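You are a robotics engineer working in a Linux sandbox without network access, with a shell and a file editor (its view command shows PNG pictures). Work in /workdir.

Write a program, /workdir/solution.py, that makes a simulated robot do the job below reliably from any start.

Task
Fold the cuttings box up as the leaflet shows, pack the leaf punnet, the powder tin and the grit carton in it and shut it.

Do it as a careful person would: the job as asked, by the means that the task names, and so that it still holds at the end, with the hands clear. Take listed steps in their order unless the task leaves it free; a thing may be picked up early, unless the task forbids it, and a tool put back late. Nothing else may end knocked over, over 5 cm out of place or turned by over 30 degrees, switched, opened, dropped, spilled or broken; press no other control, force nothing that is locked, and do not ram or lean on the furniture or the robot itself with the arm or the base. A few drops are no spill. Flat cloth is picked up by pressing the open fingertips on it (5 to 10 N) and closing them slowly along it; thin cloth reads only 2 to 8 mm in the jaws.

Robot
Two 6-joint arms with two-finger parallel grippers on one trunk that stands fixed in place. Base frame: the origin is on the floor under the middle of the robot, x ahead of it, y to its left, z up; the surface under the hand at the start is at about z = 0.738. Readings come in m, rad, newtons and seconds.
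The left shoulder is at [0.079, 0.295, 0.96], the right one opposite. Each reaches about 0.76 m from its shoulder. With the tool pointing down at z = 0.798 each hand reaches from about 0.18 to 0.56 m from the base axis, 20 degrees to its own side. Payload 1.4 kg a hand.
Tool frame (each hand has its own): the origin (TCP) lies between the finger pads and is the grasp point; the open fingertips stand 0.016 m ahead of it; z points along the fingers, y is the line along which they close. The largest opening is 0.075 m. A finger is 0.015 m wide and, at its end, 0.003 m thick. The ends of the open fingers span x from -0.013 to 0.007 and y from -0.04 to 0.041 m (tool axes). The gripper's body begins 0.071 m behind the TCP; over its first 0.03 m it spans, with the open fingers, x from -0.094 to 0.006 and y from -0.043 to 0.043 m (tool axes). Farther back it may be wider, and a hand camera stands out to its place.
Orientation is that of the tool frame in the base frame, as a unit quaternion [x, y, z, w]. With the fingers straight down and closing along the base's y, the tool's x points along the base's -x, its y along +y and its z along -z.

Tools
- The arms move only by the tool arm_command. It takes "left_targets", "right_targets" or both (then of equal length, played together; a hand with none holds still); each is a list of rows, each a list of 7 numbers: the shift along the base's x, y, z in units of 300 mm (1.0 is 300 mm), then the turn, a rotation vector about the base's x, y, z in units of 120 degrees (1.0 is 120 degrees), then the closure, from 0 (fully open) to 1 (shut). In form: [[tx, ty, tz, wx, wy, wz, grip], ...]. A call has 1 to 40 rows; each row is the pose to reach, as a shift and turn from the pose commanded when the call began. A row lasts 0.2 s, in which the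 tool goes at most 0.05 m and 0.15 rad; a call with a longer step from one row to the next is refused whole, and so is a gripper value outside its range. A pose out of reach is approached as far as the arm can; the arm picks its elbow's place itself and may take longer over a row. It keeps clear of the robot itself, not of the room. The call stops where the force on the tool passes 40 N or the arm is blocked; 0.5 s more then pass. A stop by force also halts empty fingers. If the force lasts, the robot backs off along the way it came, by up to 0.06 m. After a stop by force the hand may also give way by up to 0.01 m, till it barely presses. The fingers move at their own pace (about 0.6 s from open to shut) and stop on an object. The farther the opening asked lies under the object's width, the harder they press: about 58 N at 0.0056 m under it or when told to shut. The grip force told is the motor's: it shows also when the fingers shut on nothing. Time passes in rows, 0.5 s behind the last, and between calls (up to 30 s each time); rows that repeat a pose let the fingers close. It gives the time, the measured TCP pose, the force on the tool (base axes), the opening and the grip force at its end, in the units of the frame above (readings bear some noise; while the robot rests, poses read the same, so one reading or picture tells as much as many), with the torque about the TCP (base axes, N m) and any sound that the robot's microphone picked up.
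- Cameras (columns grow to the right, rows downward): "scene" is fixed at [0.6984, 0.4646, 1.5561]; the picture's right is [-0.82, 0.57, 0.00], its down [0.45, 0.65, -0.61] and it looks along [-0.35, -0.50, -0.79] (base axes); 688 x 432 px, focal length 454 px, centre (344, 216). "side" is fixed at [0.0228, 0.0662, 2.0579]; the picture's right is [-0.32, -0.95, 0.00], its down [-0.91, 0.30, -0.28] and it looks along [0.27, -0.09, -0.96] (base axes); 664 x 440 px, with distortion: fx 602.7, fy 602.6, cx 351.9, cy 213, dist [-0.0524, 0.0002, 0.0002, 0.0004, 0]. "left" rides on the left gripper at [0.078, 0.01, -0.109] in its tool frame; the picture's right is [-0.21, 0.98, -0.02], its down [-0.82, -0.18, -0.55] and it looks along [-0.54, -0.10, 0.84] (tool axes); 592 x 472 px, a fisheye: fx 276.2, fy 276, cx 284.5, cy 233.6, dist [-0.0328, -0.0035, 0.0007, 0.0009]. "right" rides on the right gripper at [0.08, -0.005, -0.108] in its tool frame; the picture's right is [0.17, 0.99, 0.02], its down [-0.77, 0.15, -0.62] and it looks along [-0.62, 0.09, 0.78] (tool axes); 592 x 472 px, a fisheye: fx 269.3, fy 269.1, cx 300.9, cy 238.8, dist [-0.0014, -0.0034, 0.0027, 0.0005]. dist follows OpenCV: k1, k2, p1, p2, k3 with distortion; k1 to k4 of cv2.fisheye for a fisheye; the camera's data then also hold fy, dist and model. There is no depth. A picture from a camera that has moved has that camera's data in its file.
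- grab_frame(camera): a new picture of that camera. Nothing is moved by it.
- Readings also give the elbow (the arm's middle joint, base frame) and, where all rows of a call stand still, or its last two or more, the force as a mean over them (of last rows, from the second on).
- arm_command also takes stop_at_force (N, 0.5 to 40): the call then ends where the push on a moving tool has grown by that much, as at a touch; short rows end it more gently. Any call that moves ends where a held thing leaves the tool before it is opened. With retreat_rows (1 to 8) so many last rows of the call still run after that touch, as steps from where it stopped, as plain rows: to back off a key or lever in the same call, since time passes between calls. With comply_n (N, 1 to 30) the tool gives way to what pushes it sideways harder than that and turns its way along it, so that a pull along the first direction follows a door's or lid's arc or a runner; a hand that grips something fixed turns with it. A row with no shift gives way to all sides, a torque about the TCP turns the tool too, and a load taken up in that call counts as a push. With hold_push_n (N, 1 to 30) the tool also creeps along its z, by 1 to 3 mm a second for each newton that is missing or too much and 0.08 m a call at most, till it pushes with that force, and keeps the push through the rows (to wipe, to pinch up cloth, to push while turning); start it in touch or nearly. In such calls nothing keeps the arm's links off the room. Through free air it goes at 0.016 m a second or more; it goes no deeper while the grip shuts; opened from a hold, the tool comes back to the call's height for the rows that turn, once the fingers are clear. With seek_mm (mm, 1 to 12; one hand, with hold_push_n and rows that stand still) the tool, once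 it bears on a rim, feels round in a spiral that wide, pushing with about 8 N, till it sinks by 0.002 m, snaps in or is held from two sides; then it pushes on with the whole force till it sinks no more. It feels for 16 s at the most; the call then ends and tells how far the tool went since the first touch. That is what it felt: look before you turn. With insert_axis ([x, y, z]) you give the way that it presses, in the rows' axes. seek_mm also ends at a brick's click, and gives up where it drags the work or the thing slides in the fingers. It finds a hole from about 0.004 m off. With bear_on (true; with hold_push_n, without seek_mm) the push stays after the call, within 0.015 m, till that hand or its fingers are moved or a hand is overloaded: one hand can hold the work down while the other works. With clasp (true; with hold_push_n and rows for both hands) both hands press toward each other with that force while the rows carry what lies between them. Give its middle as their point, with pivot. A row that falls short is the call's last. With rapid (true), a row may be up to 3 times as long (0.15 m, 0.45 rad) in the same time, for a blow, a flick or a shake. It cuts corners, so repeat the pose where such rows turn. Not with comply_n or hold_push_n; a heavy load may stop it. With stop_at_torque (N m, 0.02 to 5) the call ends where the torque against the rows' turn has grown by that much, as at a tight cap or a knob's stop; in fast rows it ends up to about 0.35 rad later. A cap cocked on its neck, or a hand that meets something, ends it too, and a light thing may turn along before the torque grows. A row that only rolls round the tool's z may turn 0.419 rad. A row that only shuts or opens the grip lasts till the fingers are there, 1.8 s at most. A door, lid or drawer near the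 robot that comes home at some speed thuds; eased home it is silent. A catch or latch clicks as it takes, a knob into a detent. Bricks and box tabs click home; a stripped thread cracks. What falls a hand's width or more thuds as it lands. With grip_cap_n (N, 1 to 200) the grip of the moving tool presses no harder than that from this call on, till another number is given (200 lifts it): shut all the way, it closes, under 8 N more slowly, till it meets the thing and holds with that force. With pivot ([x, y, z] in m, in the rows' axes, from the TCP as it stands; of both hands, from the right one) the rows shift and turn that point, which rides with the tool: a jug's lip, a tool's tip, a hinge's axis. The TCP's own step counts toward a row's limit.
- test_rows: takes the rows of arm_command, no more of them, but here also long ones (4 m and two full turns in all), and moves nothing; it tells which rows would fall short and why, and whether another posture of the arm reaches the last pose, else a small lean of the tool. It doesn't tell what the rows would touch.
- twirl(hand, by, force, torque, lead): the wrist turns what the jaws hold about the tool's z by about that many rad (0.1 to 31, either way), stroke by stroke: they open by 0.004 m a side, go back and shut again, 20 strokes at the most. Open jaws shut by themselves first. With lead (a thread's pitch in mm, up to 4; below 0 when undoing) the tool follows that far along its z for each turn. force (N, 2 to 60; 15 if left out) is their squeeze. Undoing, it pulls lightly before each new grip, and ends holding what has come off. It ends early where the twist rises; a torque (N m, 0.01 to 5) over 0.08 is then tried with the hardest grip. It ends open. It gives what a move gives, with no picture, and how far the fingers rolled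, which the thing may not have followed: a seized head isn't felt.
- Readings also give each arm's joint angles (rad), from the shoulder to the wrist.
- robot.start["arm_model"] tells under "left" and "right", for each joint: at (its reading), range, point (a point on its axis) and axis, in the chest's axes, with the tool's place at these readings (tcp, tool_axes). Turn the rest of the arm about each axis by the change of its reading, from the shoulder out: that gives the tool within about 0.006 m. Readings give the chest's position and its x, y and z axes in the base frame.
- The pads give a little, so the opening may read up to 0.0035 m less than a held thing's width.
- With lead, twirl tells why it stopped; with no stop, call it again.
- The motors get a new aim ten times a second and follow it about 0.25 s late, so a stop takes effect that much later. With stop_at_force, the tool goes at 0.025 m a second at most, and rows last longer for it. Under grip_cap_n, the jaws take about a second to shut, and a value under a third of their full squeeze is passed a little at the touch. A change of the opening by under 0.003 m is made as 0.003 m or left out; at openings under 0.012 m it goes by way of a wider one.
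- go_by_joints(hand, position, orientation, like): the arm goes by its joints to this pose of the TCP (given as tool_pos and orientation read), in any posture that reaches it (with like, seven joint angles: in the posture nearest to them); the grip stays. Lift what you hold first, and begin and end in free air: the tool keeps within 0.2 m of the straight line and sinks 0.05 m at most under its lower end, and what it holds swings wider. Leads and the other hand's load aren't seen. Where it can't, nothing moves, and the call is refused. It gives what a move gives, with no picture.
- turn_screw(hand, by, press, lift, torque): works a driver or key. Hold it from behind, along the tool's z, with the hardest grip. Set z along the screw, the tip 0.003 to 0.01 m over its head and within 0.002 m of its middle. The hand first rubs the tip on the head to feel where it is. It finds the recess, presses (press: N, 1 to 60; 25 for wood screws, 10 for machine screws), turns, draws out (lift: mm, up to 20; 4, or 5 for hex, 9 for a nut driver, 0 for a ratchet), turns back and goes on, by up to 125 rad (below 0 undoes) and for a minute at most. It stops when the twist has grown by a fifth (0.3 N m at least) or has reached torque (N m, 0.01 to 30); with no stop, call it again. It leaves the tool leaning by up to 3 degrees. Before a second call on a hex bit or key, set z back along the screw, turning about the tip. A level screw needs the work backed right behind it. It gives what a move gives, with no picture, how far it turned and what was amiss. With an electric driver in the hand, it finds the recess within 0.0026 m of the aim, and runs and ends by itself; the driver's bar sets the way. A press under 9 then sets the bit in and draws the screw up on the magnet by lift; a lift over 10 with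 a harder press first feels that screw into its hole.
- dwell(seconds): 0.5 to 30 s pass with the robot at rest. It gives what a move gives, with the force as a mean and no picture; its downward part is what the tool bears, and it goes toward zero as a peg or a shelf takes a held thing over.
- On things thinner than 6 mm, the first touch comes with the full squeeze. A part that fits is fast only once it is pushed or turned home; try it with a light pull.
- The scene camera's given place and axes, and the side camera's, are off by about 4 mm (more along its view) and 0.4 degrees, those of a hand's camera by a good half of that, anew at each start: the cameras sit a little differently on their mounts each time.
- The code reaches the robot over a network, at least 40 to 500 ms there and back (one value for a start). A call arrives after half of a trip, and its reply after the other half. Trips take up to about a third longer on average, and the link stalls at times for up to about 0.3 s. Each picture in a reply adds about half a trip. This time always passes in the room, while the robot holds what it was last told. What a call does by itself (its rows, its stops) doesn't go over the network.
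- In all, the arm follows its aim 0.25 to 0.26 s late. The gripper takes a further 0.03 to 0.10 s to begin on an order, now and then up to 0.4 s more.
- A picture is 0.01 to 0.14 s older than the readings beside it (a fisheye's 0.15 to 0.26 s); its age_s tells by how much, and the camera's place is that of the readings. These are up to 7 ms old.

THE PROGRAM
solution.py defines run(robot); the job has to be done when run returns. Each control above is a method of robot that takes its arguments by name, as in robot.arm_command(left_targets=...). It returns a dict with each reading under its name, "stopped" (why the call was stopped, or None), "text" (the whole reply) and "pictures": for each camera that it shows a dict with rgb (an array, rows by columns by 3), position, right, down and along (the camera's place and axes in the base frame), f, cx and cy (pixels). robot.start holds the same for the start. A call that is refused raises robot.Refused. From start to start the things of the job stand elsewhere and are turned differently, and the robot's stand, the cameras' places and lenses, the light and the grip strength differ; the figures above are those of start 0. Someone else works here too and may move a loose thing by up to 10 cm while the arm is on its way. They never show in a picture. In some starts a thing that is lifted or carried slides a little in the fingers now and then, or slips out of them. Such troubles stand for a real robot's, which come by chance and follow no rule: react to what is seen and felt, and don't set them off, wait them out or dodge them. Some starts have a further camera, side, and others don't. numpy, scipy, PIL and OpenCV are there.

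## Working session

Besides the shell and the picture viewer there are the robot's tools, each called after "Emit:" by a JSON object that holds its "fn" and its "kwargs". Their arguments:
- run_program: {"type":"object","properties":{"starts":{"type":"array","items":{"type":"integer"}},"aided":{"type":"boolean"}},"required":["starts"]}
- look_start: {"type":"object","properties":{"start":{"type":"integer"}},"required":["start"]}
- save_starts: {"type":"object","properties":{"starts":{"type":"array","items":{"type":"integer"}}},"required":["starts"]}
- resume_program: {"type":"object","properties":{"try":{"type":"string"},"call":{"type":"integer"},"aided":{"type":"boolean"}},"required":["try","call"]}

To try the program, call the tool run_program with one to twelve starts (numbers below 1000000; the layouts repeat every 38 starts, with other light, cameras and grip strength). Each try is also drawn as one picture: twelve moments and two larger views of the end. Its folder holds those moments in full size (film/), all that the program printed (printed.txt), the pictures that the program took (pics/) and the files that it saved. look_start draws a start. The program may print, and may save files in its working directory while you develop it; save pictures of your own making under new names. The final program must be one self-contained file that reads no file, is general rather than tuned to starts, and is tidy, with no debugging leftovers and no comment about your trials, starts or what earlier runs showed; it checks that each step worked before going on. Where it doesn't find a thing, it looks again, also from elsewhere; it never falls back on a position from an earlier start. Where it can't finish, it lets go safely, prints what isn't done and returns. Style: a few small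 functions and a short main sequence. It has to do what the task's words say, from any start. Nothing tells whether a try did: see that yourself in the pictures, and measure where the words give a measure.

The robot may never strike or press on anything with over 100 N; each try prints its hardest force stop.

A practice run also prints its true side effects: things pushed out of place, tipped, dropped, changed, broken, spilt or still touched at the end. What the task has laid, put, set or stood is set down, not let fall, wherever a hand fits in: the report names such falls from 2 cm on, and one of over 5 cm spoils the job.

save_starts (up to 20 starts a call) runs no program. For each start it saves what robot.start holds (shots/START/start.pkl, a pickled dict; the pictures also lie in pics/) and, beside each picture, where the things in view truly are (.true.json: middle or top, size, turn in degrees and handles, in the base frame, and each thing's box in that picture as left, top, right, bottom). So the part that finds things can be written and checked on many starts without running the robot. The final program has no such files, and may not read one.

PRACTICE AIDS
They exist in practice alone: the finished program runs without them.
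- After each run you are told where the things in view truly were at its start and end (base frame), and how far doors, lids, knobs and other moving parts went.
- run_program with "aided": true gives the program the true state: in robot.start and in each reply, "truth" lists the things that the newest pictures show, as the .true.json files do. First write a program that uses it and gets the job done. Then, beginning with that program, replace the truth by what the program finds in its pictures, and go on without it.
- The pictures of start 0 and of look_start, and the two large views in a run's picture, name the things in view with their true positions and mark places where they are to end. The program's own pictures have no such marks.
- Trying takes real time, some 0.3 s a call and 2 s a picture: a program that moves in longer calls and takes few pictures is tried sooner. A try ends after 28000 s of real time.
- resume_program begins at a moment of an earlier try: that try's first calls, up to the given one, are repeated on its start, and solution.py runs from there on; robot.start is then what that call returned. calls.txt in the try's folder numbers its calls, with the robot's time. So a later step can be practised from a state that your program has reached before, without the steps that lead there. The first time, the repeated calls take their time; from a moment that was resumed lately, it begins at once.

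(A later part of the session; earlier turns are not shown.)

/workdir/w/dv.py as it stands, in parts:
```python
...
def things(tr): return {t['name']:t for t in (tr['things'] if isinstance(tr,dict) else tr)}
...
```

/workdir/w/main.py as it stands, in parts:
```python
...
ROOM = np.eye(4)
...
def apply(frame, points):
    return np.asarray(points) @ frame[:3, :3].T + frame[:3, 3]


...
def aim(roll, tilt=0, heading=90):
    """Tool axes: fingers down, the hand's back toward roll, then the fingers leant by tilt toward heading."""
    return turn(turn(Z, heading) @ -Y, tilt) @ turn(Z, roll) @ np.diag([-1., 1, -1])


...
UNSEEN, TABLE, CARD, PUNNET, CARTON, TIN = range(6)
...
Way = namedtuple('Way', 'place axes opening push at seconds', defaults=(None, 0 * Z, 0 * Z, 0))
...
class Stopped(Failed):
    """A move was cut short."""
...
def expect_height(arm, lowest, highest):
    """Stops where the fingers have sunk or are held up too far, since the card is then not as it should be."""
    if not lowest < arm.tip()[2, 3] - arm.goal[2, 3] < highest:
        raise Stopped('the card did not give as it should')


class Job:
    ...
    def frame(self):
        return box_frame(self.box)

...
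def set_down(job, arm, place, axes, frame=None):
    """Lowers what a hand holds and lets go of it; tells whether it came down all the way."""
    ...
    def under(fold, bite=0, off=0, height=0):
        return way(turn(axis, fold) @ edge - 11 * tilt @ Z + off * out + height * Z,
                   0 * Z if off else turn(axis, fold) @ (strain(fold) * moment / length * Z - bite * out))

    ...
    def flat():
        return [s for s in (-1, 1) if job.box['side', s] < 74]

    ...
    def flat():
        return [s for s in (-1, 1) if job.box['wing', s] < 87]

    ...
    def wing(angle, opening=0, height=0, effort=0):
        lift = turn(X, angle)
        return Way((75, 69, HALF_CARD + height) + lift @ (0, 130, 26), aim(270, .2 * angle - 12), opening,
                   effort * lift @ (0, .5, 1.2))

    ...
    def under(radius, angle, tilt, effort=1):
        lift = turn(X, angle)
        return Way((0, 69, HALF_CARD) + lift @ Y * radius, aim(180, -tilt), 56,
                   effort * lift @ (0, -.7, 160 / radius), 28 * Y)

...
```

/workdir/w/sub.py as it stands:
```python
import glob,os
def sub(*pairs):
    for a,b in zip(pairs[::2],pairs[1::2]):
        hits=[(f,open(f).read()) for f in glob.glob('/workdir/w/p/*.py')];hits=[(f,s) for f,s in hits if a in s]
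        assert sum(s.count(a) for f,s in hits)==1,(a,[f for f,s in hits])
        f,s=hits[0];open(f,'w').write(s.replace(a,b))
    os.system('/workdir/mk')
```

```bash
cd /workdir
./sm 088; cat w/p/4_things.py
```

```text
start209 layin@0:sddL sides@120:L ears@151:LL front@187:L wings@225:L packi@265:L back@322:L END The box is folded, packed and shut.
start404 layin@0:sdL sides@97:L ears@128:LL front@164:L wings@202:LL packi@256:L back@313:L END The box is folded, packed and shut.
start510 layin@0:sddL sides@112:L ears@143:LL front@179:L wings@216:L packi@256:L back@313:L END The box is folded, packed and shut.
start511 layin@0:sdL sides@109:L ears@140:LL front@176:L wings@214:L packi@254:sL back@345:L END The box is folded, packed and shut.
start512 layin@0:sdL sides@97:L ears@128:LL front@164:L wings@202:L packi@242:L back@299:L END The box is folded, packed and shut.
start513 layin@0:ddL sides@120:L ears@151:LL front@187:L wings@224:L packi@265:rrL back@348:LLLLLLLL END Stopped: the lid is not shut. Not done: back wall up and
start514 layin@0:sdL sides@97:L ears@128:LL front@164:L wings@202:L packi@242:L back@299:L END The box is folded, packed and shut.
start515 layin@0:sdL sides@109:L ears@140:LL front@176:L wings@214:L packi@254:L back@311:L END The box is folded, packed and shut.
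start516 layin@0:sddL sides@107:L ears@138:LL front@174:L wings@211:L packi@251:L back@308:L END The box is folded, packed and shut.
start517 layin@0:sdL sides@97:L ears@128:LL front@164:L wings@201:L packi@241:L back@298:L END The box is folded, packed and shut.
start518 layin@0:sdL sides@97:L ears@128:LL front@164:L wings@202:L packi@242:L back@299:L END The box is folded, packed and shut.
start519 layin@0:sdL sides@109:L ears@140:LL front@176:L wings@214:L packi@254:L back@311:L END The box is folded, packed and shut.
# ---------------------------------------------------------------- the table and the things on it

Thing = namedtuple('Thing', 'place heading length width')
NAMES = {PUNNET: 'leaf punnet', CARTON: 'grit carton', TIN: 'powder tin'}
USUAL_SIZES = {PUNNET: (70, 50), CARTON: (65, 42), TIN: (45, 45)}
THING_HEIGHT = 21
CELL = 2
GRID = np.stack(np.meshgrid(range(100, 800, CELL), range(-720, 720, CELL), [0], indexing='ij'), -1)[:, :, 0]


def cells(points):
    return np.int32((np.asarray(points) - GRID[0, 0])[..., :2] / CELL + .5)


def disc(diameter):
    return cv2.getStructuringElement(cv2.MORPH_ELLIPSE, (diameter // CELL | 1,) * 2)


def clearance(free):
    return CELL * cv2.distanceTransform(np.uint8(free), cv2.DIST_L2, 5)


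def top_view(views, height):
    """What the views show at each cell of GRID at this height; near views count most."""
    points, votes = GRID + height * Z, np.zeros(GRID.shape[:2] + (TIN + 1,))
    for view in views:
        weights = norm(points - view.camera[:3, 3], axis=-1, keepdims=True) ** -6
        votes += weights * (sample(view.kinds, view.project(points))[..., None] == range(TIN + 1))
    votes[..., UNSEEN] = 0
    return votes.argmax(-1)


def find_things(job, views):
    """The best blob for each kind of thing: of its colour and size, and with table or card all round it."""
    tops, feet = top_view(views, THING_HEIGHT), top_view(views, 3)
    found, region = {}, table_top(feet) | (norm(GRID - job.frame[:3, 3], axis=-1) < 100)
    for kind, usual in USUAL_SIZES.items():
        top, foot = (cv2.morphologyEx(np.uint8(level == kind), cv2.MORPH_CLOSE, disc(14)) for level in (tops, feet))
        count, blobs = cv2.connectedComponents(cv2.morphologyEx(top & foot & region, cv2.MORPH_OPEN, disc(18)))
        least = .75
        for blob in (np.uint8(blobs == i) for i in range(1, count)):
            middle, size, heading = cv2.minAreaRect(np.float32(GRID[blob > 0][:, :2]))
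            length, width = np.sort(size)[::-1] + CELL
            around = tops[cv2.dilate(blob, disc(30)) > cv2.dilate(blob, disc(20))]
            doubt = abs(np.log(np.divide((length, width), usual))).sum() + 1 - np.isin(around, (TABLE, CARD)).mean()
            if doubt < least:
                least, found[kind] = doubt, Thing(np.r_[middle, 0], heading + 90 * (size[0] < size[1]), length, width)
    return found
```

View /workdir/runs/088_start513/film.png

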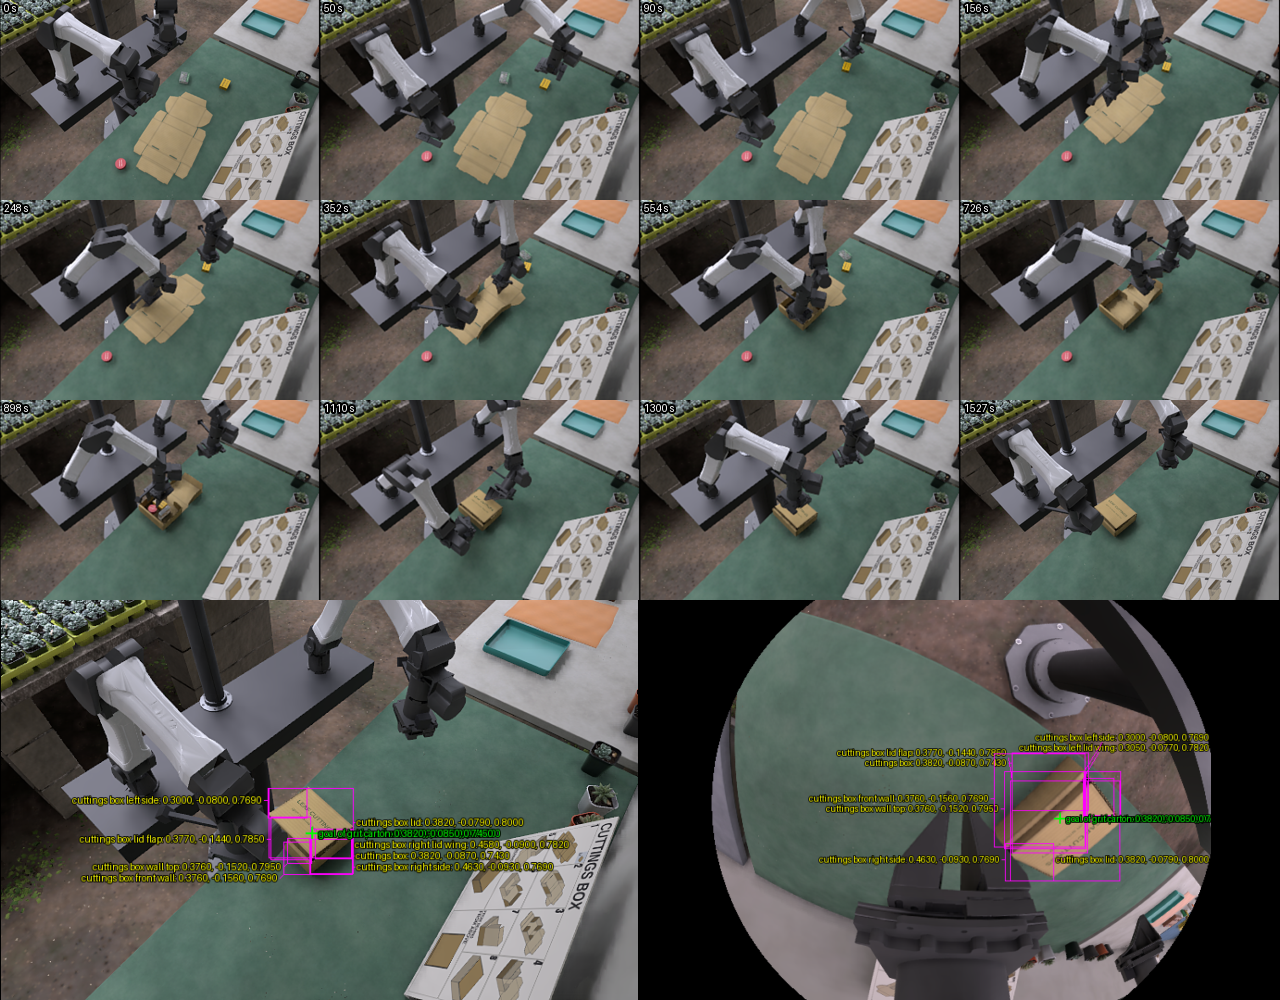

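```bash
cd /workdir; cat lg; W=260 ./lg 088_start513 265 348 | sed -E 's/ (ear..|side.|wing.|flap|front|top|inner|back|lid)=-?[0-9]+(\([0-9-]+\))?//g' | cut -c1-230
```

```text
#!/bin/bash
# ./lg RUN from to : compact log lines
awk -v a=${2:-0} -v b=${3:-9999} '{n=($1 ~ /^[0-9]+$/)?$1:n} n>=a && n<=b' /workdir/runs/$1/log.txt | grep -v '^STATE' | sed -E 's/ [0-9]+s / /; s/off\[-?[01] -?[01] -?[01]\] //g; s/ \| $//; s/([FK])[lr] at/\1/g' | cut -c1-${W:-230}
265 look:647 K[0 310 130] off[0 2 0] w0.0 F[0 -210 130] w0.0
LOOK 265 1cpu err:
STEP 265 packing
266 try_pick:685 K[0 310 130] w0.0 F[0 -210 130] w0.0
267 try_pick:685 K[30 361 130] off[0 5 -2] w0.0 F[19 -279 130] off[1 -1 -3] w0.0
268 try_pick:686 K[80 480 100] off[1 1 -2] w74.9
269 try_pick:687 K[80 480 70] w74.9
THINGS 270 punnet [312. 439.] 73x52 err[-3. -0.] -0deg;
271 try_pick:692 K[80 479 7] off[2 1 -1] w74.9
272 try_pick:694 K[80 479 7] off[2 1 -2] w51.4
273 put_in:1125 K[82 480 45] off[-3 1 2] w51.4 |   punnet=[318 442  52]
274 put_in:1127 K[-36 6 78] off[-2 0 1] w51.4 |   punnet=[414 -50  80]
275 set_down:711 K[-36 6 30] off[2 1 -7] w51.4 |   punnet=[410 -48  22]
276 set_down:712 K[-36 6 8] off[0 0 2] w51.4 |   punnet=[414 -49  14]
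277 set_down:715 K[-36 6 58] off[4 0 -2] w58.4
278 pack_one:1156 K[-36 6 80] off[-4 -3 3] w66.1 F[19 -279 130] off[2 0 -2] w8.0
279 pack_one:1157 K[-36 6 80] off[-6 -1 4] w66.1 F[19 -279 130] off[2 0 -2] w8.0
280 pack_one:1157 K[0 310 130] off[0 4 1] w66.1 F[0 -210 130] w8.0
281 pack_one:1159 F[0 40 110] w74.5
THINGS 282 punnet [415. -48.] 70x52 err[ 1. -0.] 2deg;
283 set_right:1143 K[0 310 130] off[2 3 -1] w66.1 F[0 40 110] w74.5
284 set_right:1143 K[30 361 130] w66.1 F[19 -279 130] off[1 -3 2] w74.5
285 set_right:1144 K[-32 -6 35] off[7 -2 -4] w62.3
286 set_right:1145 K[-32 -6 10] off[-2 -5 16] w62.3 |   punnet=[418 -48  18]
287 set_right:1146 K[-32 -6 20] w21.0 | y=-42  punnet=[407 -46  34]
288 set_down:711 K[-36 6 32] w21.0 |   punnet=[413 -33  48]
289 set_down:712 K[-36 6 10] off[2 -1 0] w21.0 |   punnet=[415 -33  28]
290 set_down:715 K[-36 6 60] w28.0
291 pack_one:1156 K[-36 6 80] off[-1 -1 5] w36.0 F[19 -279 130] off[0 -2 1] w74.5
292 pack_one:1157 K[-36 6 80] off[2 0 1] w36.0 F[19 -279 130] off[0 -2 1] w74.5
293 pack_one:1157 K[0 310 130] off[-2 1 -1] w36.0 F[0 -210 130] w74.5
294 pack_one:1159 F[0 40 110] off[2 0 -1] w74.5
THINGS 295 punnet [418. -25.] 76x26 err[4. 8.] 2deg;
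296 set_right:1143 K[0 310 130] w36.0 F[0 40 110] off[2 0 -1] w74.5
297 set_right:1143 K[30 361 130] w36.0 F[19 -279 130] off[2 -2 1] w74.5
298 set_right:1144 K[-34 17 35] off[3 -2 -3] w36.0
299 set_right:1145 K[-34 17 10] off[2 -1 -1] w36.0
300 set_right:1146 K[-34 17 20] w21.0 |   punnet=[416 -33  40]
301 set_down:711 K[-36 6 32] off[2 1 1] w21.0 |   punnet=[416 -45  52]
302 set_down:712 K[-36 6 10] off[2 1 0] w21.0 |   punnet=[415 -47  28]
303 set_down:715 K[-36 6 60] off[5 -1 0] w28.0 |   punnet=[413 -46  28]
304 pack_one:1156 K[-36 6 80] off[-2 0 1] w36.0 F[19 -279 130] off[2 -1 1] w74.5
305 pack_one:1157 K[-36 6 80] off[-2 -2 2] w36.0 F[19 -279 130] off[2 -1 1] w74.5
306 pack_one:1157 K[0 310 130] off[1 3 1] w36.0 F[0 -210 130] w74.5
307 pack_one:1159 F[0 40 110] off[1 2 -1] w74.5
THINGS 308 punnet [416. -42.] 74x26 err[3. 4.] 2deg;
309 try_pick:685 K[0 310 130] off[2 2 1] w36.0 F[0 40 110] off[1 2 -1] w74.5
310 try_pick:685 K[30 361 130] off[2 1 -1] w36.0 F[19 -279 130] w74.5
311 try_pick:686 K[10 401 100] w74.9
312 try_pick:687 K[10 401 70] w74.9
THINGS 313 carton [379. 360.] 66x44 err[-3.  1.] -1deg;
314 try_pick:692 K[12 401 7] w66.1
315 try_pick:694 K[12 401 7] off[2 1 -2] w40.9 |   carton=[379 358  10]
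316 put_in:1125 K[14 402 45] w40.9 |   carton=[380 359  50]
317 put_in:1127 K[31 27 78] w40.9 |   carton=[356 -13  82]
318 set_down:711 K[31 27 30] off[1 2 -4] w40.9 |   carton=[354 -12  30]
319 set_down:712 K[31 27 8] w40.9 |   carton=[355 -14  12]
320 set_down:715 K[31 27 58] w47.9
321 pack_one:1156 K[31 27 80] off[0 0 2] w56.0 F[19 -279 130] w74.5
322 pack_one:1157 K[31 27 80] w56.0 F[19 -279 130] w74.5
323 pack_one:1157 K[0 310 130] off[0 2 0] w56.0 F[0 -210 130] w74.5
324 pack_one:1159 F[0 40 110] off[1 2 1] w74.5
THINGS 325 punnet [416. -42.] 74x26 err[3. 4.] 2deg; carton [355. -13.] 64x44 err[-0.  1.] 1deg;
326 try_pick:685 K[0 310 130] w56.0 F[0 40 110] off[1 2 1] w74.5
327 try_pick:685 K[30 361 130] w56.0 F[19 -279 130] off[1 -3 1] w74.5
328 try_pick:686 F[4 -331 100] off[-1 -4 0] w74.5
329 try_pick:687 F[4 -331 70] w74.5
THINGS 330 punnet [433.  26.] 62x36 err[20. 72.] 2deg; er tin [ 373. -373.] 44x44 err[2. 1.] -48deg;
331 try_pick:692 F[5 -332 7] off[2 -2 -1] w65.5
332 try_pick:694 F[5 -332 7] off[1 -2 -2] w44.4 |  der tin=[ 370 -377   10]
333 put_in:1125 F[6 -334 45] w44.4 |  der tin=[ 372 -378   50]
334 put_in:1127 F[31 -25 78] off[-2 1 0] w44.4 |  der tin=[355 -64  84]
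335 set_down:711 F[31 -25 30] off[-1 3 -2] w44.4 |  der tin=[354 -62  34]
336 set_down:712 F[31 -25 8] w44.4 |  der tin=[351 -65  14]
337 set_down:715 F[31 -25 58] w51.4
338 pack_one:1156 K[30 361 130] w64.0 F[31 -25 80] w59.5
339 pack_one:1157 K[30 361 130] w64.0 F[31 -25 80] w59.5
340 pack_one:1157 K[0 310 130] w64.0 F[0 -210 130] off[-2 -3 1] w59.5
341 pack_one:1159 F[0 40 110] w74.9
THINGS 342 punnet [416. -42.] 74x26 err[3. 4.] 2deg; carton [356. -13.] 65x43 err[1. 2.] -2deg; er tin [350. -64.] 46x46 err[-1.  1.] 32deg;
343 look:644 K[0 310 130] w64.0 F[0 40 110] w74.9
344 look:644 K[0 225 130] off[0 -1 2] w12.9 F[0 -75 130] off[1 -2 1] w24.1
347 look:647 K[0 227 130] w0.0 F[0 -73 130] w0.0
348 look:647 K[0 310 130] off[0 2 0] w0.0 F[0 -210 130] w0.0
LOOK 348 0cpu err: y=-43(-42)
STEP 348 back wall up and lid shut
```

```bash
cd /workdir; cat w/dev.py; ls runs/088_start513/pics | head -100 | tr '\n' ' '
```

```text
"""dev wrapper round main.py: logs calls, truth against vision, saves states and views"""
import sys,os,pickle,time,traceback,shutil,copy
import main
from dv import *
SKIP=('play','go','both','move','send','see','rise','park','<listcomp>','see_box','spread_arms','arm_command','grab_frame','call','<dictcomp>','wrapped','look_')
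class Proxy:
    def __init__(s,robot):
        s.r=robot;s.start=robot.start;s.Refused=robot.Refused;s.n=0;s.T={};s.raw={};s.G=np.eye(4);s.told={};s.f=open('log.txt','w');s.job=None;s.clock=0
        os.makedirs('st',exist_ok=True);os.makedirs('v',exist_ok=True);shutil.copy('/workdir/w/main.py','main_.py');s.truth(robot.start)
    def say(s,*a,**k): print(*a,**k,file=s.f,flush=True)
    def truth(s,r):
        if r.get('truth'): s.raw.update(things(r['truth']));s.shift()
        s.clock=r.get('clock',s.clock)
    def shift(s):
        s.T={n:{**t,'centre':apply(s.G,1000*np.array(t['centre']))/1000,'yaw':t.get('yaw',0)+np.degrees(np.arctan2(s.G[1,0],s.G[0,0]))} if 'centre' in t else t for n,t in s.raw.items()}
    def changes(s):
        if 'cuttings box' not in s.T: return ''
        b=true_box(s.T);b['tilt']=s.T['cuttings box'].get('tilt',0) or 0
        t={k:v for k,v in b.items() if abs(v-s.told.get(k,0))>.95};s.told.update(t);out=' '.join(f'{short(k)}={v:.0f}' for k,v in t.items())
        for n,x in s.T.items():
            if not n.startswith('cuttings') and 'centre' in x:
                c=np.array(x['centre'])*1000
                if n in s.told and norm(c-s.told[n])>2: out+=f' {n[-7:]}={c.round().astype(int)}'
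                if n not in s.told or norm(c-s.told[n])>2: s.told[n]=c
        return out
    def caller(s):
        f=sys._getframe(1)
        while f.f_code.co_name in SKIP: f=f.f_back
        return f'{f.f_code.co_name}:{f.f_lineno}'
    def arm_command(s,**k):
        r=s.r.arm_command(**k);s.n+=1;s.truth(r);out=[];s.last=r
        for a in s.job.arms:
            if a.name+'_targets' in k:
                b=copy.copy(a);b.note(r);F=s.job.frame;e=gap(a.goal,b.tip())
                out.append(f"{'FK'[a is s.job.rear]}{a.name[0]} at{apply(inv(F),a.goal[:3,3]).round().astype(int)} off{(e[:3]@F[:3,:3]).round().astype(int)} w{b.width:.1f}".replace('  ',' ').replace('  ',' ').replace('[ ','['))
        extra=[l for l in r['text'].split('\n') if l and not l.startswith(('left_','right_','chest','clock','left joints','right joints','stops so far'))]
        s.say(s.n,f'{s.clock:.0f}s',s.caller(),*out,'|',s.changes(),*(['!!',*extra] if extra else []))
        return r
    def grab_frame(s,**k):
        r=s.r.grab_frame(**k);s.n+=1;s.truth(r);return r
    def go_by_joints(s,**k):
        try: r=s.r.go_by_joints(**k)
        except s.Refused as e: s.n+=1;s.say(s.n,f'{s.clock:.0f}s settle:0 | !! refused',e);raise
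        s.n+=1;s.truth(r);s.say(s.n,f'{s.clock:.0f}s settle:0',k['hand'],(1000*(np.array(r[k['hand']+'_tool_pos'])-k['position'])).round(1),'|',r['stopped']);return r
    def dwell(s,**k):
        r=s.r.dwell(**k);s.n+=1;s.truth(r);return r
    def save(s):
        pickle.dump(({k:[] if k=='series' else v for k,v in vars(s.job).items() if k!='robot'},s.n,s.raw,s.G),open(f'st/{s.n}.pkl','wb'))
def wrap(owner,name,after=None,before=None):
    f=getattr(owner,name)
    def wrapped(*a,**k):
        if before: before(*a,**k)
        t=time.process_time();r=f(*a,**k);wrap.took=time.process_time()-t
        if after: after(r,*a,**k)
        return r
    setattr(owner,name,wrapped)
def setup(robot):
    P=Proxy(robot)
    def made(r,job,*a): P.job=job
    wrap(Job,'__init__',made)
    def seen(views,job,*a,**k): pickle.dump((views,dict(job.box),dict(job.things),P.T),open(f'v/{P.n}.pkl','wb'))
    def state(v): return {k:x for k,x in vars(v).items() if k in('lens','arm','q','mount','camera','width','read')}
    View.__getstate__=state
    def viewed(r,v,pic,arm): v.width,v.read=arm.width,arm.read
    wrap(View,'__init__',viewed)
    wrap(Job,'see',seen);wrap(Job,'move',lambda *a,**k:P.save())
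    def looked(r,job,*a,**k):
        if 'cuttings box' in P.T:
            t=true_box(P.T);t['yaw']=nearest(t['yaw'],job.box['yaw'],360);P.say('LOOK',P.n,f'{wrap.took:.0f}cpu','err:',show(job.box,t,1.5),'|',P.changes())
        else: P.say('LOOK',P.n,show(job.box,tol=3))
        P.save()
    wrap(Job,'look',looked)
    def found(r,*a,**k):
        P.say('THINGS',P.n,*[f"{NAMES[k][-6:]} {t.place[:2].round()} {t.length:.0f}x{t.width:.0f}"+(f" err{(t.place-1000*np.array(P.T[NAMES[k]]['centre']))[:2].round()} {nearest(t.heading-P.T[NAMES[k]].get('yaw',0),0):.0f}deg;" if NAMES[k] in P.T else ';') for k,t in r.items()])
    wrap(main,'find_things',found)
    def cal(r,arms,series):
        t=true_box(P.raw);P.G=flat_pose(*map(r.get,PLACE))@inv(flat_pose(*map(t.get,PLACE)))@pose(-Z*(1000*P.raw['cuttings box']['centre'][2]-1.5));P.shift();P.changes()
        P.say('CAL',P.n,[len(s) for _,s in series],show(r),'true',show(t),f'{wrap.took:.0f}cpu')
    wrap(main,'calibrate',cal)
    def step(name,f):
        def wrapped(job): P.say('STEP',P.n,name);P.save();f(job)
        return name,wrapped
    main.STEPS=tuple(step(*s) for s in main.STEPS)
    return P
def run(robot,first=0,last=99,state=None,do=None):
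    P=setup(robot);main.STEPS=main.STEPS[first:last+1]
    if do: main.STEPS=(('extra',do),)+main.STEPS
    if state:
        d,P.n,T,P.G=pickle.load(open('/workdir/runs/'+state+'.pkl','rb'));P.raw={**T,**P.raw};P.shift()
        def init(job,robot): vars(job).update(d);job.robot=robot;P.job=job
        Job.__init__=init
    main.print=lambda *a:(P.say('END',*a),print(*a))
    try: main.run(P)
    except Exception: P.say('END CRASH',traceback.format_exc());print('crash')
def adopt(hoped,then=None):
    def do(job):
        for a in job.arms: a.note(job.robot.start);a.sent=a.read;a.restart();job.settle(a)
        job.look(hoped)
        if then: then(job)
    return do
WINGS={('wing',-1):93,('wing',1):93,'flap':77};FRONT={'front':90,'top':87,'inner':93}
def peek(job):
    P=job.robot
    for c in ('scene','left','right'): P.grab_frame(camera=c)
    P.told={};P.say('PEEK',P.changes())
    job.box.update({k:true_box(P.T)[k] for k in PLACE})
    for a in job.arms: a.note(P.start);P.say('PEEK',a.name,apply(inv(job.frame),a.tip()[:3,3]).round(),a.width)
000_left.json 000_left.png 000_right.json 000_right.png 000_scene.json 000_scene.png 000_side.json 000_side.png 003_left.json 003_left.png 005_right.json 005_right.png 007_left.json 007_left.png 008_right.json 008_right.png 011_left.json 011_left.png 012_right.json 012_right.png 014_left.json 014_left.png 015_right.json 015_right.png 022_right.json 022_right.png 038_left.json 038_left.png 054_left.json 054_left.png 067_left.json 067_left.png 069_right.json 069_right.png 081_left.json 081_left.png 082_right.json 082_right.png 094_left.json 094_left.png 095_right.json 095_right.png 098_right.json 098_right.png 099_left.json 099_left.png 104_right.json 104_right.png 106_right.json 106_right.png 109_right.json 109_right.png 111_right.json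 111_right.png 114_right.json 114_right.png 116_right.json 116_right.png 118_right.json 118_right.png 120_right.json 120_right.png 125_left.json 125_left.png 127_left.json 127_left.png 130_left.json 130_left.png 132_left.json 132_left.png 134_left.json 134_left.png 136_left.json 136_left.png 139_left.json 139_left.png 141_left.json 141_left.png 145_right.json 145_right.png 146_left.json 146_left.png 183_right.json 183_right.png 184_left.json 184_left.png 204_right.json 204_right.png 205_left.json 205_left.png 225_right.json 225_right.png 226_left.json 226_left.png 266_right.json 266_right.png 267_left.json 267_left.png 311_right.json 311_right.png 
```

```bash
cd /workdir/w; python - <<'E'
from sub import sub
sub('''    def go(self, arm, *ways, **options):
''','''    def lag(self, arm):
        """How far the fingertips stand from their goal, in the box frame."""
        return gap(arm.goal, arm.tip())[:3] @ self.frame[:3, :3]

    def go(self, arm, *ways, **options):
''',
'''    lag = gap(arm.goal, arm.tip())[:3] @ job.frame[:3, :3] @ out
    job.go(arm, under(upright)._replace(place=under(upright).place - .8 * lag * out),
''','''    job.go(arm, under(upright)._replace(place=under(upright).place - .8 * (job.lag(arm) @ out) * out),
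''',
'''    arm = job.fore if slot[1] < 0 else job.rear
''','''    arm = job.fore if slot[1] < 10 else job.rear
''',
'''job.things[kind].width + 10), Way(place + 35 * Z, axes), grip_cap_n=200)
    job.go(arm, Way(place + 10 * Z, axes), speed=30)
''','''job.things[kind].width + 12), Way(place + 50 * Z, axes), grip_cap_n=200)
    job.go(arm, Way(place + 33 * Z, axes), speed=30)
    place -= job.lag(arm) * (.8, .8, 0)
    job.go(arm, Way(place + 33 * Z, axes, seconds=.4), Way(place + 10 * Z, axes), speed=30)
    expect_height(arm, -15, 8)
''',
'''        if done and norm(place - slot) < 8 + unsure and place[1] - thing.width / 2 > -52:
''','''        miss = norm((place - slot) * (1, .5 if kind == PUNNET else 1, 0))
        if done and miss < 8 + unsure and place[1] - thing.width / 2 > -52:
''')
E
cd ..; grep -n "tin" runs/087_start501/log.txt | sed -E 's/ (ear..|side.|wing.|flap|front|top|inner|back|lid)=-?[0-9]+(\([0-9-]+\))?//g' | cut -c1-220 | tail -32; grep -l "set_right" runs/0[78]*/log.txt
```

```text
8:THINGS 13 punnet [ 351. -321.] 77x55 err[ 2. -0.] 1deg; carton [463. 423.] 62x42 err[-2. -2.] -0deg; er tin [572. 217.] 40x40 err[-1. -0.] -49deg;
13:THINGS 18 punnet [778. 469.] 76x42 err[428. 790.] -9deg; er tin [573. 217.] 42x42 err[-0. -1.] 68deg;
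16:21 45s set_aside:719 Fl at[81 -276 45] off[3 0 -1] w43.2 |  der tin=[354 438  46]
17:22 46s set_down:704 Fl at[81 -276 29] off[3 2 -3] w43.2 |  der tin=[353 438  30]
18:23 49s set_down:705 Fl at[81 -276 7] off[1 0 0] w43.2 |  der tin=[356 439  10]
224:THINGS 251 carton [464. 421.] 62x42 err[ 1. -3.] -1deg; er tin [355. 437.] 40x40 err[ 1. -2.] 79deg;
241:THINGS 268 er tin [355. 437.] 40x40 err[ 1. -2.] 79deg;
244:271 830s put_in:1115 Fl at[31 -397 45] off[-1 -2 1] w43.4 |  der tin=[355 442  52]
245:272 832s put_in:1117 Fl at[31 -25 78] off[-19 -224 -11] w24.5 |  der tin=[368 346  22] !! stopped in row 7 (left hand): the held thing left the tool; the commanded pose is now the measured one
259:THINGS 293 punnet [420.  32.] 74x54 err[ 4. -4.] -0deg; carton [354.  13.] 62x40 err[ 2. -0.] 1deg; er tin [372. 344.] 42x30 err[ 4. -2.] -9deg;
264:THINGS 298 er tin [375. 346.] 42x36 err[ 7. -0.] -9deg;
266:300 888s pick:695 Fl at[8 -306 7] off[3 -1 -1] w43.2 |  der tin=[368 348  22]
267:301 889s put_in:1115 Fl at[11 -307 45] off[-1 -2 0] w43.2 |  der tin=[369 349  60]
268:302 894s put_in:1117 Fl at[31 -25 78] off[-1 1 -1] w43.2 |  der tin=[351  67  92]
269:303 895s set_down:704 Fl at[31 -25 31] off[2 -1 -1] w43.2 |  der tin=[349  69  46]
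270:304 898s set_down:705 Fl at[31 -25 9] off[2 0 0] w43.2 |  der tin=[349  69  24]
276:THINGS 310 punnet [417.  34.] 74x56 err[ 1. -2.] -0deg; carton [352.  13.] 62x40 err[ 0. -0.] 1deg; er tin [347.  65.] 44x24 err[-2. -3.] -3deg;
287:321 946s start_back_wall:1185 Kr at[75 103 130] off[6 12 -3] w2.6 | x=381 y=38 yaw=179 tilt=4  punnet=[414  34  18] der tin=[347  68  28]  carton=[350  13  20]
289:323 954s start_back_wall:1187 Kr at[75 157 141] off[-1 0 2] w19.7 | x=383 y=37 yaw=-180 tilt=1  punnet=[416  33  14] der tin=[348  65  26]  carton=[352  10  14]
294:328 970s raise_back_wall:1210 Fl at[0 -72 40] off[1 -1 -3] w0.0 Kr at[0 156 35] off[1 0 2] w55.7 | x=382 y=43  punnet=[415  40  14] der tin=[347  73  26]  carton=[351  17  12]
300:334 986s tuck_lid:1226 Fl at[0 -33 131] off[-1 -2 -1] w40.1 Kr at[0 58 62] off[1 0 -4] w55.7 | x=381 y=50  punnet=[414  46  14] der tin=[346  80  24]  carton=[350  23  12]
302:336 990s tuck_lid:1228 Fl at[0 -32 95] off[-1 5 -2] w40.1 Kr at[0 58 62] off[4 -2 -3] w55.7 | x=382 y=45 yaw=180  punnet=[415  41  14] der tin=[346  77  24]  carton=[350  19  12]
312:346 1025s tuck_lid:1238 Fl at[0 -50 95] off[0 0 1] w46.3 | y=48  punnet=[414  44  14] der tin=[345  79  24]  carton=[350  21  12]
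runs/074_start21/log.txt
runs/074_start22/log.txt
runs/074_start25/log.txt
runs/074_start28/log.txt
runs/074_start29/log.txt
runs/075_start20/log.txt
runs/075_start25/log.txt
runs/075_start29/log.txt
runs/075_start31/log.txt
runs/075_start32/log.txt
runs/075_start33/log.txt
runs/088_start513/log.txt
```

```bash
cd /workdir/w; python - <<'E'
from sub import sub
sub('''def try_pick(job, kind, shift):
''','''def take_hold(job, arm):
    """Shuts the jaws gently on a thing; one that stands on its side is too tall for the box and is tipped flat."""
    place, axes = arm.goal[:3, 3], arm.goal[:3, :3]
    job.go(arm, Way(place, axes, 0, seconds=2.5), frame=ROOM, grip_cap_n=8)
    if 15 < arm.width < 28:
        high, inward = place + 28 * Z, axes[:, 1] * np.sign(axes[:, 1] @ (job.frame[:3, 3] - place))
        job.go(arm, Way(place, axes, 40), Way(high, axes, 66), Way(high + 48 * inward, axes), frame=ROOM, speed=25)
        raise Stopped('it stood on its side')


def try_pick(job, kind, shift):
''',
'''    job.go(arm, Way(thing.place + 7 * Z, axes, 0, seconds=2.5), frame=ROOM, grip_cap_n=8)
''','''    take_hold(job, arm)
''',
'''    job.go(arm, Way(place + 10 * Z, axes, 0, seconds=2.5), Way(place + 20 * Z, axes), speed=30, grip_cap_n=8)
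''','''    take_hold(job, arm)
    job.go(arm, Way(place + 20 * Z, axes), speed=30)
''')
E
cat >> dev.py <<'E'
def outside(job):
    a=job.rear;ax=aim(270)
    job.go(a,Way((-36,6,80),ax),Way((0,310,80),aim(240)),Way((60,440,50),aim(200)))
    set_down(job,a,np.array([60,440,7.]),aim(200))
    job.things[PUNNET]=job.things[PUNNET]._replace(place=apply(job.frame,(60,440,0)))
E
cd ..; ./sol "5,5,'088_start513/st/308'"
```

```text
(no output)
```

Emit:
{"fn": "resume_program", "kwargs": {"try": "088_start513", "call": 308, "aided": true}}

```text
start 513: the program crashed; ended at 835 s after 0 calls; force stops 0; side effects: none; picture: runs/089_start513/film.png
truly, at the start (base frame, m): cuttings box middle [0.524, -0.127, 0.743], turned 13.0 degrees; leaf punnet middle [0.335, 0.209, 0.753], turned 118.0 degrees; cuttings box inside top [0.523, -0.125, 0.745], turned 13.0 degrees; powder tin middle [0.44, -0.354, 0.753], turned -37.0 degrees; grit carton middle [0.527, 0.324, 0.752], turned 102.0 degrees; cuttings box left side middle [0.42, -0.152, 0.743], turned to -0.0 degrees (shut 90.0, open 0.0); cuttings box left front ear middle [0.442, -0.244, 0.743], turned to -0.0 degrees (shut 90.0, open 0.0); cuttings box left back ear middle [0.398, -0.06, 0.743], turned to 0.0 degrees (shut 90.0, open 0.0); cuttings box left lid wing middle [0.387, 0.033, 0.743], turned to 0.0 degrees (shut 90.0, open 0.0); cuttings box front wall middle [0.546, -0.219, 0.743], turned to -0.0 degrees (shut 90.0, open 0.0); cuttings box wall top middle [0.553, -0.247, 0.743], turned to -0.0 degrees (shut 90.0, open 0.0); cuttings box back wall middle [0.502, -0.035, 0.743], turned to -0.0 degrees (shut 90.0, open 0.0); cuttings box inner wall middle [0.559, -0.275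, 0.743], turned to -0.0 degrees (shut 90.0, open 0.0); cuttings box lid flap middle [0.461, 0.135, 0.743], turned to 0.0 degrees (shut 90.0, open 0.0); cuttings box lid middle [0.481, 0.052, 0.743], turned to 0.0 degrees (shut 90.0, open 0.0); cuttings box right side middle [0.628, -0.102, 0.743], turned to -0.0 degrees (shut 90.0, open 0.0)
truly, at the end (base frame, m): cuttings box middle [0.383, -0.041, 0.744], turned -1.0 degrees; leaf punnet middle [0.412, -0.045, 0.771], turned 88.0 degrees; cuttings box inside top [0.383, -0.04, 0.745], turned -1.0 degrees; powder tin middle [0.372, -0.373, 0.753], turned -42.0 degrees; grit carton middle [0.378, 0.36, 0.752], turned 112.0 degrees; cuttings box left back ear middle [0.331, 0.028, 0.769], turned to 83.8 degrees (shut 90.0, open 0.0); cuttings box right back ear middle [0.437, 0.026, 0.769], turned to 83.9 degrees (shut 90.0, open 0.0); cuttings box wall top middle [0.381, -0.107, 0.795], turned to 90.0 degrees (shut 90.0, open 0.0); cuttings box left side middle [0.301, -0.04, 0.769], turned to 89.9 degrees (shut 90.0, open 0.0); cuttings box back wall middle [0.385, 0.053, 0.743], turned to -0.0 degrees (shut 90.0, open 0.0); cuttings box right side middle [0.464, -0.043, 0.769], turned to 90.0 degrees (shut 90.0, open 0.0); cuttings box lid flap middle [0.388, 0.212, 0.764], turned to 74.9 degrees (shut 90.0, open 0.0); cuttings box inner wall middle [0.382, -0.104, 0.769], turned to 89.2 degrees (shut 90.0, open 0.0); cuttings box front wall middle [0.381, -0.111, 0.769], turned to 89.4 degrees (shut 90.0, open 0.0); cuttings box left front ear middle [0.329, -0.106, 0.769], turned to 89.6 degrees (shut 90.0, open 0.0); cuttings box right front ear middle [0.434, -0.108, 0.769], turned to 89.6 degrees (shut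 90.0, open 0.0)
truly, parts that move: cuttings box left side turns from 90 (shut) to 0 (open) degrees: -0 at the start, -0 to 154.8 on the way, 89.9 at the end; cuttings box left front ear turns from 90 (shut) to 0 (open) degrees: -0 at the start, -58.5 to 142.9 on the way, 89.6 at the end; cuttings box left back ear turns from 90 (shut) to 0 (open) degrees: 0 at the start, -58.4 to 142.9 on the way, 83.8 at the end; cuttings box left lid wing turns from 90 (shut) to 0 (open) degrees: 0 at the start, 0 to 172 on the way, 94.5 at the end; cuttings box front wall turns from 90 (shut) to 0 (open) degrees: -0 at the start, -0.1 to 90.5 on the way, 89.4 at the end; cuttings box wall top turns from 90 (shut) to 0 (open) degrees: -0 at the start, -0.2 to 97.6 on the way, 90 at the end; cuttings box back wall turns from 90 (shut) to 0 (open) degrees: -0 at the start, -1.9 to -0 on the way, -0 at the end; cuttings box inner wall turns from 90 (shut) to 0 (open) degrees: -0 at the start, -0 to 115.3 on the way, 89.2 at the end
Traceback (most recent call last):
  File "solution.py", line 3, in run
    def run(robot): dev.run(robot,5,5,'088_start513/st/308')
                    ~~~~~~~^^^^^^^^^^^^^^^^^^^^^^^^^^^^^^^^^
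  File "/workdir/w/dev.py", line 89, in run
    d,P.n,T,P.G=pickle.load(open('/workdir/runs/'+state+'.pkl','rb'));P.raw={**T,**P.raw};P.shift()
                            ~~~~^^^^^^^^^^^^^^^^^^^^^^^^^^^^^^^^^^^^
FileNotFoundError: [Errno 2] No such file or directory: '/workdir/runs/088_start513/st/308.pkl'
```

```bash
cd /workdir; cat > lp <<'E'
#!/bin/bash
W=260 /workdir/lg $1 $2 $3 | grep -v "pack_one:\|look:" | sed -E 's/ (ear..|side.|wing.|flap|front|top|inner|back|lid)=-?[0-9]+(\([0-9-]+\))?//g' | cut -c1-200
E
chmod +x lp; ./lp 089_start513 308 345; ./sol "5,5,'088_start513/st/300',dev.outside"
```

```text
(no output)
```

Emit:
{"fn": "resume_program", "kwargs": {"try": "088_start513", "call": 300, "aided": true}}

```text
start 513: the program ran to its end; ended at 915 s after 56 calls; force stops 0; side effects: none; picture: runs/090_start513/film.png
truly, at the start (base frame, m): cuttings box middle [0.524, -0.127, 0.743], turned 13.0 degrees; leaf punnet middle [0.335, 0.209, 0.753], turned 118.0 degrees; cuttings box inside top [0.523, -0.125, 0.745], turned 13.0 degrees; powder tin middle [0.44, -0.354, 0.753], turned -37.0 degrees; grit carton middle [0.527, 0.324, 0.752], turned 102.0 degrees; cuttings box left side middle [0.42, -0.152, 0.743], turned to -0.0 degrees (shut 90.0, open 0.0); cuttings box left front ear middle [0.442, -0.244, 0.743], turned to -0.0 degrees (shut 90.0, open 0.0); cuttings box left back ear middle [0.398, -0.06, 0.743], turned to 0.0 degrees (shut 90.0, open 0.0); cuttings box left lid wing middle [0.387, 0.033, 0.743], turned to 0.0 degrees (shut 90.0, open 0.0); cuttings box front wall middle [0.546, -0.219, 0.743], turned to -0.0 degrees (shut 90.0, open 0.0); cuttings box wall top middle [0.553, -0.247, 0.743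], turned to -0.0 degrees (shut 90.0, open 0.0); cuttings box back wall middle [0.502, -0.035, 0.743], turned to -0.0 degrees (shut 90.0, open 0.0); cuttings box inner wall middle [0.559, -0.275, 0.743], turned to -0.0 degrees (shut 90.0, open 0.0); cuttings box lid flap middle [0.461, 0.135, 0.743], turned to 0.0 degrees (shut 90.0, open 0.0); cuttings box lid middle [0.481, 0.052, 0.743], turned to 0.0 degrees (shut 90.0, open 0.0); cuttings box right side middle [0.628, -0.102, 0.743], turned to -0.0 degrees (shut 90.0, open 0.0)
truly, at the end (base frame, m): cuttings box middle [0.383, -0.041, 0.744], turned -1.0 degrees; leaf punnet middle [0.341, 0.409, 0.768], turned 154.0 degrees; cuttings box inside top [0.383, -0.04, 0.745], turned -1.0 degrees; powder tin middle [0.372, -0.373, 0.753], turned -42.0 degrees; grit carton middle [0.381, 0.349, 0.752], turned 108.0 degrees; cuttings box lid flap middle [0.388, 0.212, 0.764], turned to 74.9 degrees (shut 90.0, open 0.0); cuttings box wall top middle [0.381, -0.107, 0.795], turned to 90.0 degrees (shut 90.0, open 0.0); cuttings box front wall middle [0.381, -0.111, 0.769], turned to 89.4 degrees (shut 90.0, open 0.0); cuttings box inner wall middle [0.382, -0.104, 0.769], turned to 89.2 degrees (shut 90.0, open 0.0); cuttings box right front ear middle [0.434, -0.108, 0.769], turned to 89.6 degrees (shut 90.0, open 0.0); cuttings box left lid wing middle [0.311, 0.147, 0.763], turned to 94.5 degrees (shut 90.0, open 0.0); cuttings box lid middle [0.386, 0.143, 0.744], turned to 0.0 degrees (shut 90.0, open 0.0); cuttings box right lid wing middle [0.461, 0.144, 0.762], turned to 96.1 degrees (shut 90.0, open 0.0); cuttings box left side middle [0.301, -0.04, 0.769], turned to 89.9 degrees (shut 90.0, open 0.0);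 cuttings box right side middle [0.464, -0.043, 0.769], turned to 90.0 degrees (shut 90.0, open 0.0); cuttings box back wall middle [0.385, 0.053, 0.743], turned to -0.0 degrees (shut 90.0, open 0.0)
truly, parts that move: cuttings box left side turns from 90 (shut) to 0 (open) degrees: -0 at the start, -0 to 154.8 on the way, 89.9 at the end; cuttings box left front ear turns from 90 (shut) to 0 (open) degrees: -0 at the start, -58.5 to 142.9 on the way, 89.6 at the end; cuttings box left back ear turns from 90 (shut) to 0 (open) degrees: 0 at the start, -58.4 to 142.9 on the way, 83.8 at the end; cuttings box left lid wing turns from 90 (shut) to 0 (open) degrees: 0 at the start, 0 to 172 on the way, 94.5 at the end; cuttings box front wall turns from 90 (shut) to 0 (open) degrees: -0 at the start, -0.1 to 90.5 on the way, 89.4 at the end; cuttings box wall top turns from 90 (shut) to 0 (open) degrees: -0 at the start, -0.2 to 97.6 on the way, 90 at the end; cuttings box back wall turns from 90 (shut) to 0 (open) degrees: -0 at the start, -1.9 to -0 on the way, -0 at the end; cuttings box inner wall turns from 90 (shut) to 0 (open) degrees: -0 at the start, -0 to 115.3 on the way, 89.2 at the end
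Stopped: row 10 steps farther than a row can; nothing moved. Not done: packing.
```

```bash
cd /workdir; ./lp 090_start513 300 345
```

```text
301 outside:110 K[60 440 50] off[1 0 -2] w21.0 | x=384 y=-42 yaw=-1
302 set_down:725 K[60 440 29] off[2 0 -3] w21.0 |   punnet=[336 397  46]
303 set_down:726 K[60 440 7] off[2 1 8] w21.0 |   punnet=[330 401  38]
304 set_down:729 K[60 440 57] w28.0
STEP 304 packing
305 try_pick:699 K[60 440 80] off[-2 2 2] w28.0 F[19 -279 130] off[2 -1 1] w74.5
306 try_pick:699 K[30 361 130] w28.0 F[19 -279 130] off[2 -1 1] w74.5
307 try_pick:700 K[60 440 100] w74.9
308 try_pick:701 K[60 440 70] w74.9
THINGS 309 punnet [329. 418.] 89x55 err[-1. 17.] 18deg; carton [379. 360.] 66x43 err[-3.  0.] 1deg;
310 try_pick:706 K[62 458 7] off[-1 -4 0] w74.9
311 take_hold:688 K[62 458 7] off[-1 -4 -1] w29.0 |   punnet=[347 414  26]
312 try_pick:711 K[62 458 80] off[-4 -2 1] w49.0 |   punnet=[344 408  26]  carton=[384 348  10]
313 try_pick:699 K[62 458 80] off[-4 -2 1] w49.0 F[19 -279 130] off[2 -1 1] w74.5
314 try_pick:699 K[30 361 130] off[-7 -11 16] w49.0 F[19 -279 130] off[2 -1 1] w74.5
315 try_pick:700 K[62 458 100] off[-10 -7 15] w74.9
316 try_pick:701 K[62 458 70] off[-8 -11 32] w73.1
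THINGS 317
318 survey:762 K[62 458 120] off[-10 -10 16] w74.9 F[19 -279 130] off[2 -1 1] w74.5
319 survey:764 K[45 216 200] off[-3 -12 13] w0.0 F[39 -134 200] w26.6
322 survey:764 K[-45 217 200] off[5 -14 13] w0.0 F[-51 -133 200] w0.0
325 survey:764 K[-42 427 200] off[1 -14 12] w0.0 F[-55 -343 200] w0.0
328 survey:764 K[48 426 200] off[-11 -11 15] w0.0 F[35 -344 200] off[2 -3 -2] w0.0
THINGS 330 punnet [337. 405.] 80x37 err[-8. -2.] 4deg; carton [382. 351.] 54x44 err[-2.  3.] 1deg; er tin [ 374. -371.] 44x42 err[3. 3.] -48deg;
331 try_pick:699 K[48 426 200] off[-11 -11 15] w0.0 F[35 -344 200] off[2 -3 -2] w0.0
332 try_pick:699 K[30 361 130] off[-8 -11 15] w0.0 F[19 -279 130] off[-1 2 -2] w0.0
333 try_pick:700 K[54 446 100] off[-12 -8 13] w74.9
334 try_pick:701 K[54 446 70] off[-9 -13 38] w72.1
THINGS 335
336 survey:762 K[54 446 120] off[-9 -12 15] w74.9 F[19 -279 130] off[1 2 -3] w0.0
337 survey:764 K[32 241 200] off[-2 -13 15] w0.0 F[26 -159 200] off[-1 1 -2] w0.0
340 survey:764 K[-57 242 200] off[6 -13 12] w0.0 F[-64 -158 200] off[1 -2 -2] w0.0
343 survey:764 K[-54 452 200] off[-1 -11 11] w0.0 F[-68 -368 200] w0.0
```

```bash
cd /workdir; grep -E "^(30[5-9]|31[0-9]|34[3-9]|35[0-9]) |THINGS 3[45]|END" runs/090_start513/log.txt | cut -c1-260; sed -n '305,320p' runs/090_start513/calls.txt | cut -c1-300; tail -4 runs/090_start513/calls.txt | cut -c1-300
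```

```text
305 833s try_pick:699 Kl at[60 440 80] off[-2 2 2] w28.0 Fr at[19 -279 130] off[2 -1 1] w74.5 | 
306 834s try_pick:699 Kl at[30 361 130] off[0 0 -1] w28.0 Fr at[19 -279 130] off[2 -1 1] w74.5 | 
307 838s try_pick:700 Kl at[60 440 100] off[0 0 1] w74.9 | 
308 840s try_pick:701 Kl at[60 440 70] off[0 0 0] w74.9 | 
310 844s try_pick:706 Kl at[62 458 7] off[-1 -4 0] w74.9 | 
311 848s take_hold:688 Kl at[62 458 7] off[-1 -4 -1] w29.0 |   punnet=[347 414  26]
312 851s try_pick:711 Kl at[62 458 80] off[-4 -2 1] w49.0 |   punnet=[344 408  26]  carton=[384 348  10]
313 852s try_pick:699 Kl at[62 458 80] off[-4 -2 1] w49.0 Fr at[19 -279 130] off[2 -1 1] w74.5 | 
314 858s try_pick:699 Kl at[30 361 130] off[-7 -11 16] w49.0 Fr at[19 -279 130] off[2 -1 1] w74.5 | 
315 860s try_pick:700 Kl at[62 458 100] off[-10 -7 15] w74.9 | 
316 862s try_pick:701 Kl at[62 458 70] off[-8 -11 32] w73.1 | 
318 864s survey:762 Kl at[62 458 120] off[-10 -10 16] w74.9 Fr at[19 -279 130] off[2 -1 1] w74.5 | 
319 868s survey:764 Kl at[45 216 200] off[-3 -12 13] w0.0 Fr at[39 -134 200] off[-1 1 0] w26.6 | 
343 897s survey:764 Kl at[-54 452 200] off[-1 -11 11] w0.0 Fr at[-68 -368 200] off[-1 0 -1] w0.0 | 
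346 900s survey:764 Kl at[36 451 200] off[-12 -6 15] w0.0 Fr at[22 -369 200] off[3 0 -2] w0.0 | 
THINGS 348 punnet [334. 401.] 81x40 err[-10.  -6.] 2deg; carton [386. 348.] 62x36 err[2. 0.] 1deg; er tin [ 374. -371.] 48x42 err[3. 3.] -48deg;
349 902s try_pick:699 Kl at[36 451 200] off[-12 -6 15] w0.0 Fr at[22 -369 200] off[3 0 -2] w0.0 | 
350 904s try_pick:699 Kl at[30 361 130] off[-7 -9 13] w0.0 Fr at[19 -279 130] off[1 0 0] w0.0 | 
351 907s try_pick:700 Kl at[57 442 100] off[-12 -8 13] w74.5 | 
352 908s try_pick:701 Kl at[57 442 70] off[-11 -9 17] w74.5 | 
THINGS 353
354 911s survey:762 Kl at[57 442 120] off[-10 -10 15] w74.5 Fr at[19 -279 130] off[2 0 0] w0.0 | 
END Stopped: row 10 steps farther than a row can; nothing moved. Not done: packing.
355 915s run:1294 Kl at[57 190 200] off[-9 241 -63] w74.9 Fr at[52 -110 200] off[-31 -170 -70] w10.1 | 
305 832.6 s arm_command
306 834.0 s arm_command
307 837.9 s arm_command
308 839.5 s arm_command
309 839.7 s grab_frame
310 844.2 s arm_command
311 847.5 s arm_command
312 851.2 s arm_command
313 852.5 s arm_command
314 858.5 s arm_command
315 860.2 s arm_command
316 861.8 s arm_command
317 862.0 s grab_frame
318 864.0 s arm_command
319 867.6 s arm_command
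320 867.9 s grab_frame
352 908.5 s arm_command
353 908.8 s grab_frame
354 910.8 s arm_command
355 915.3 s arm_command
```

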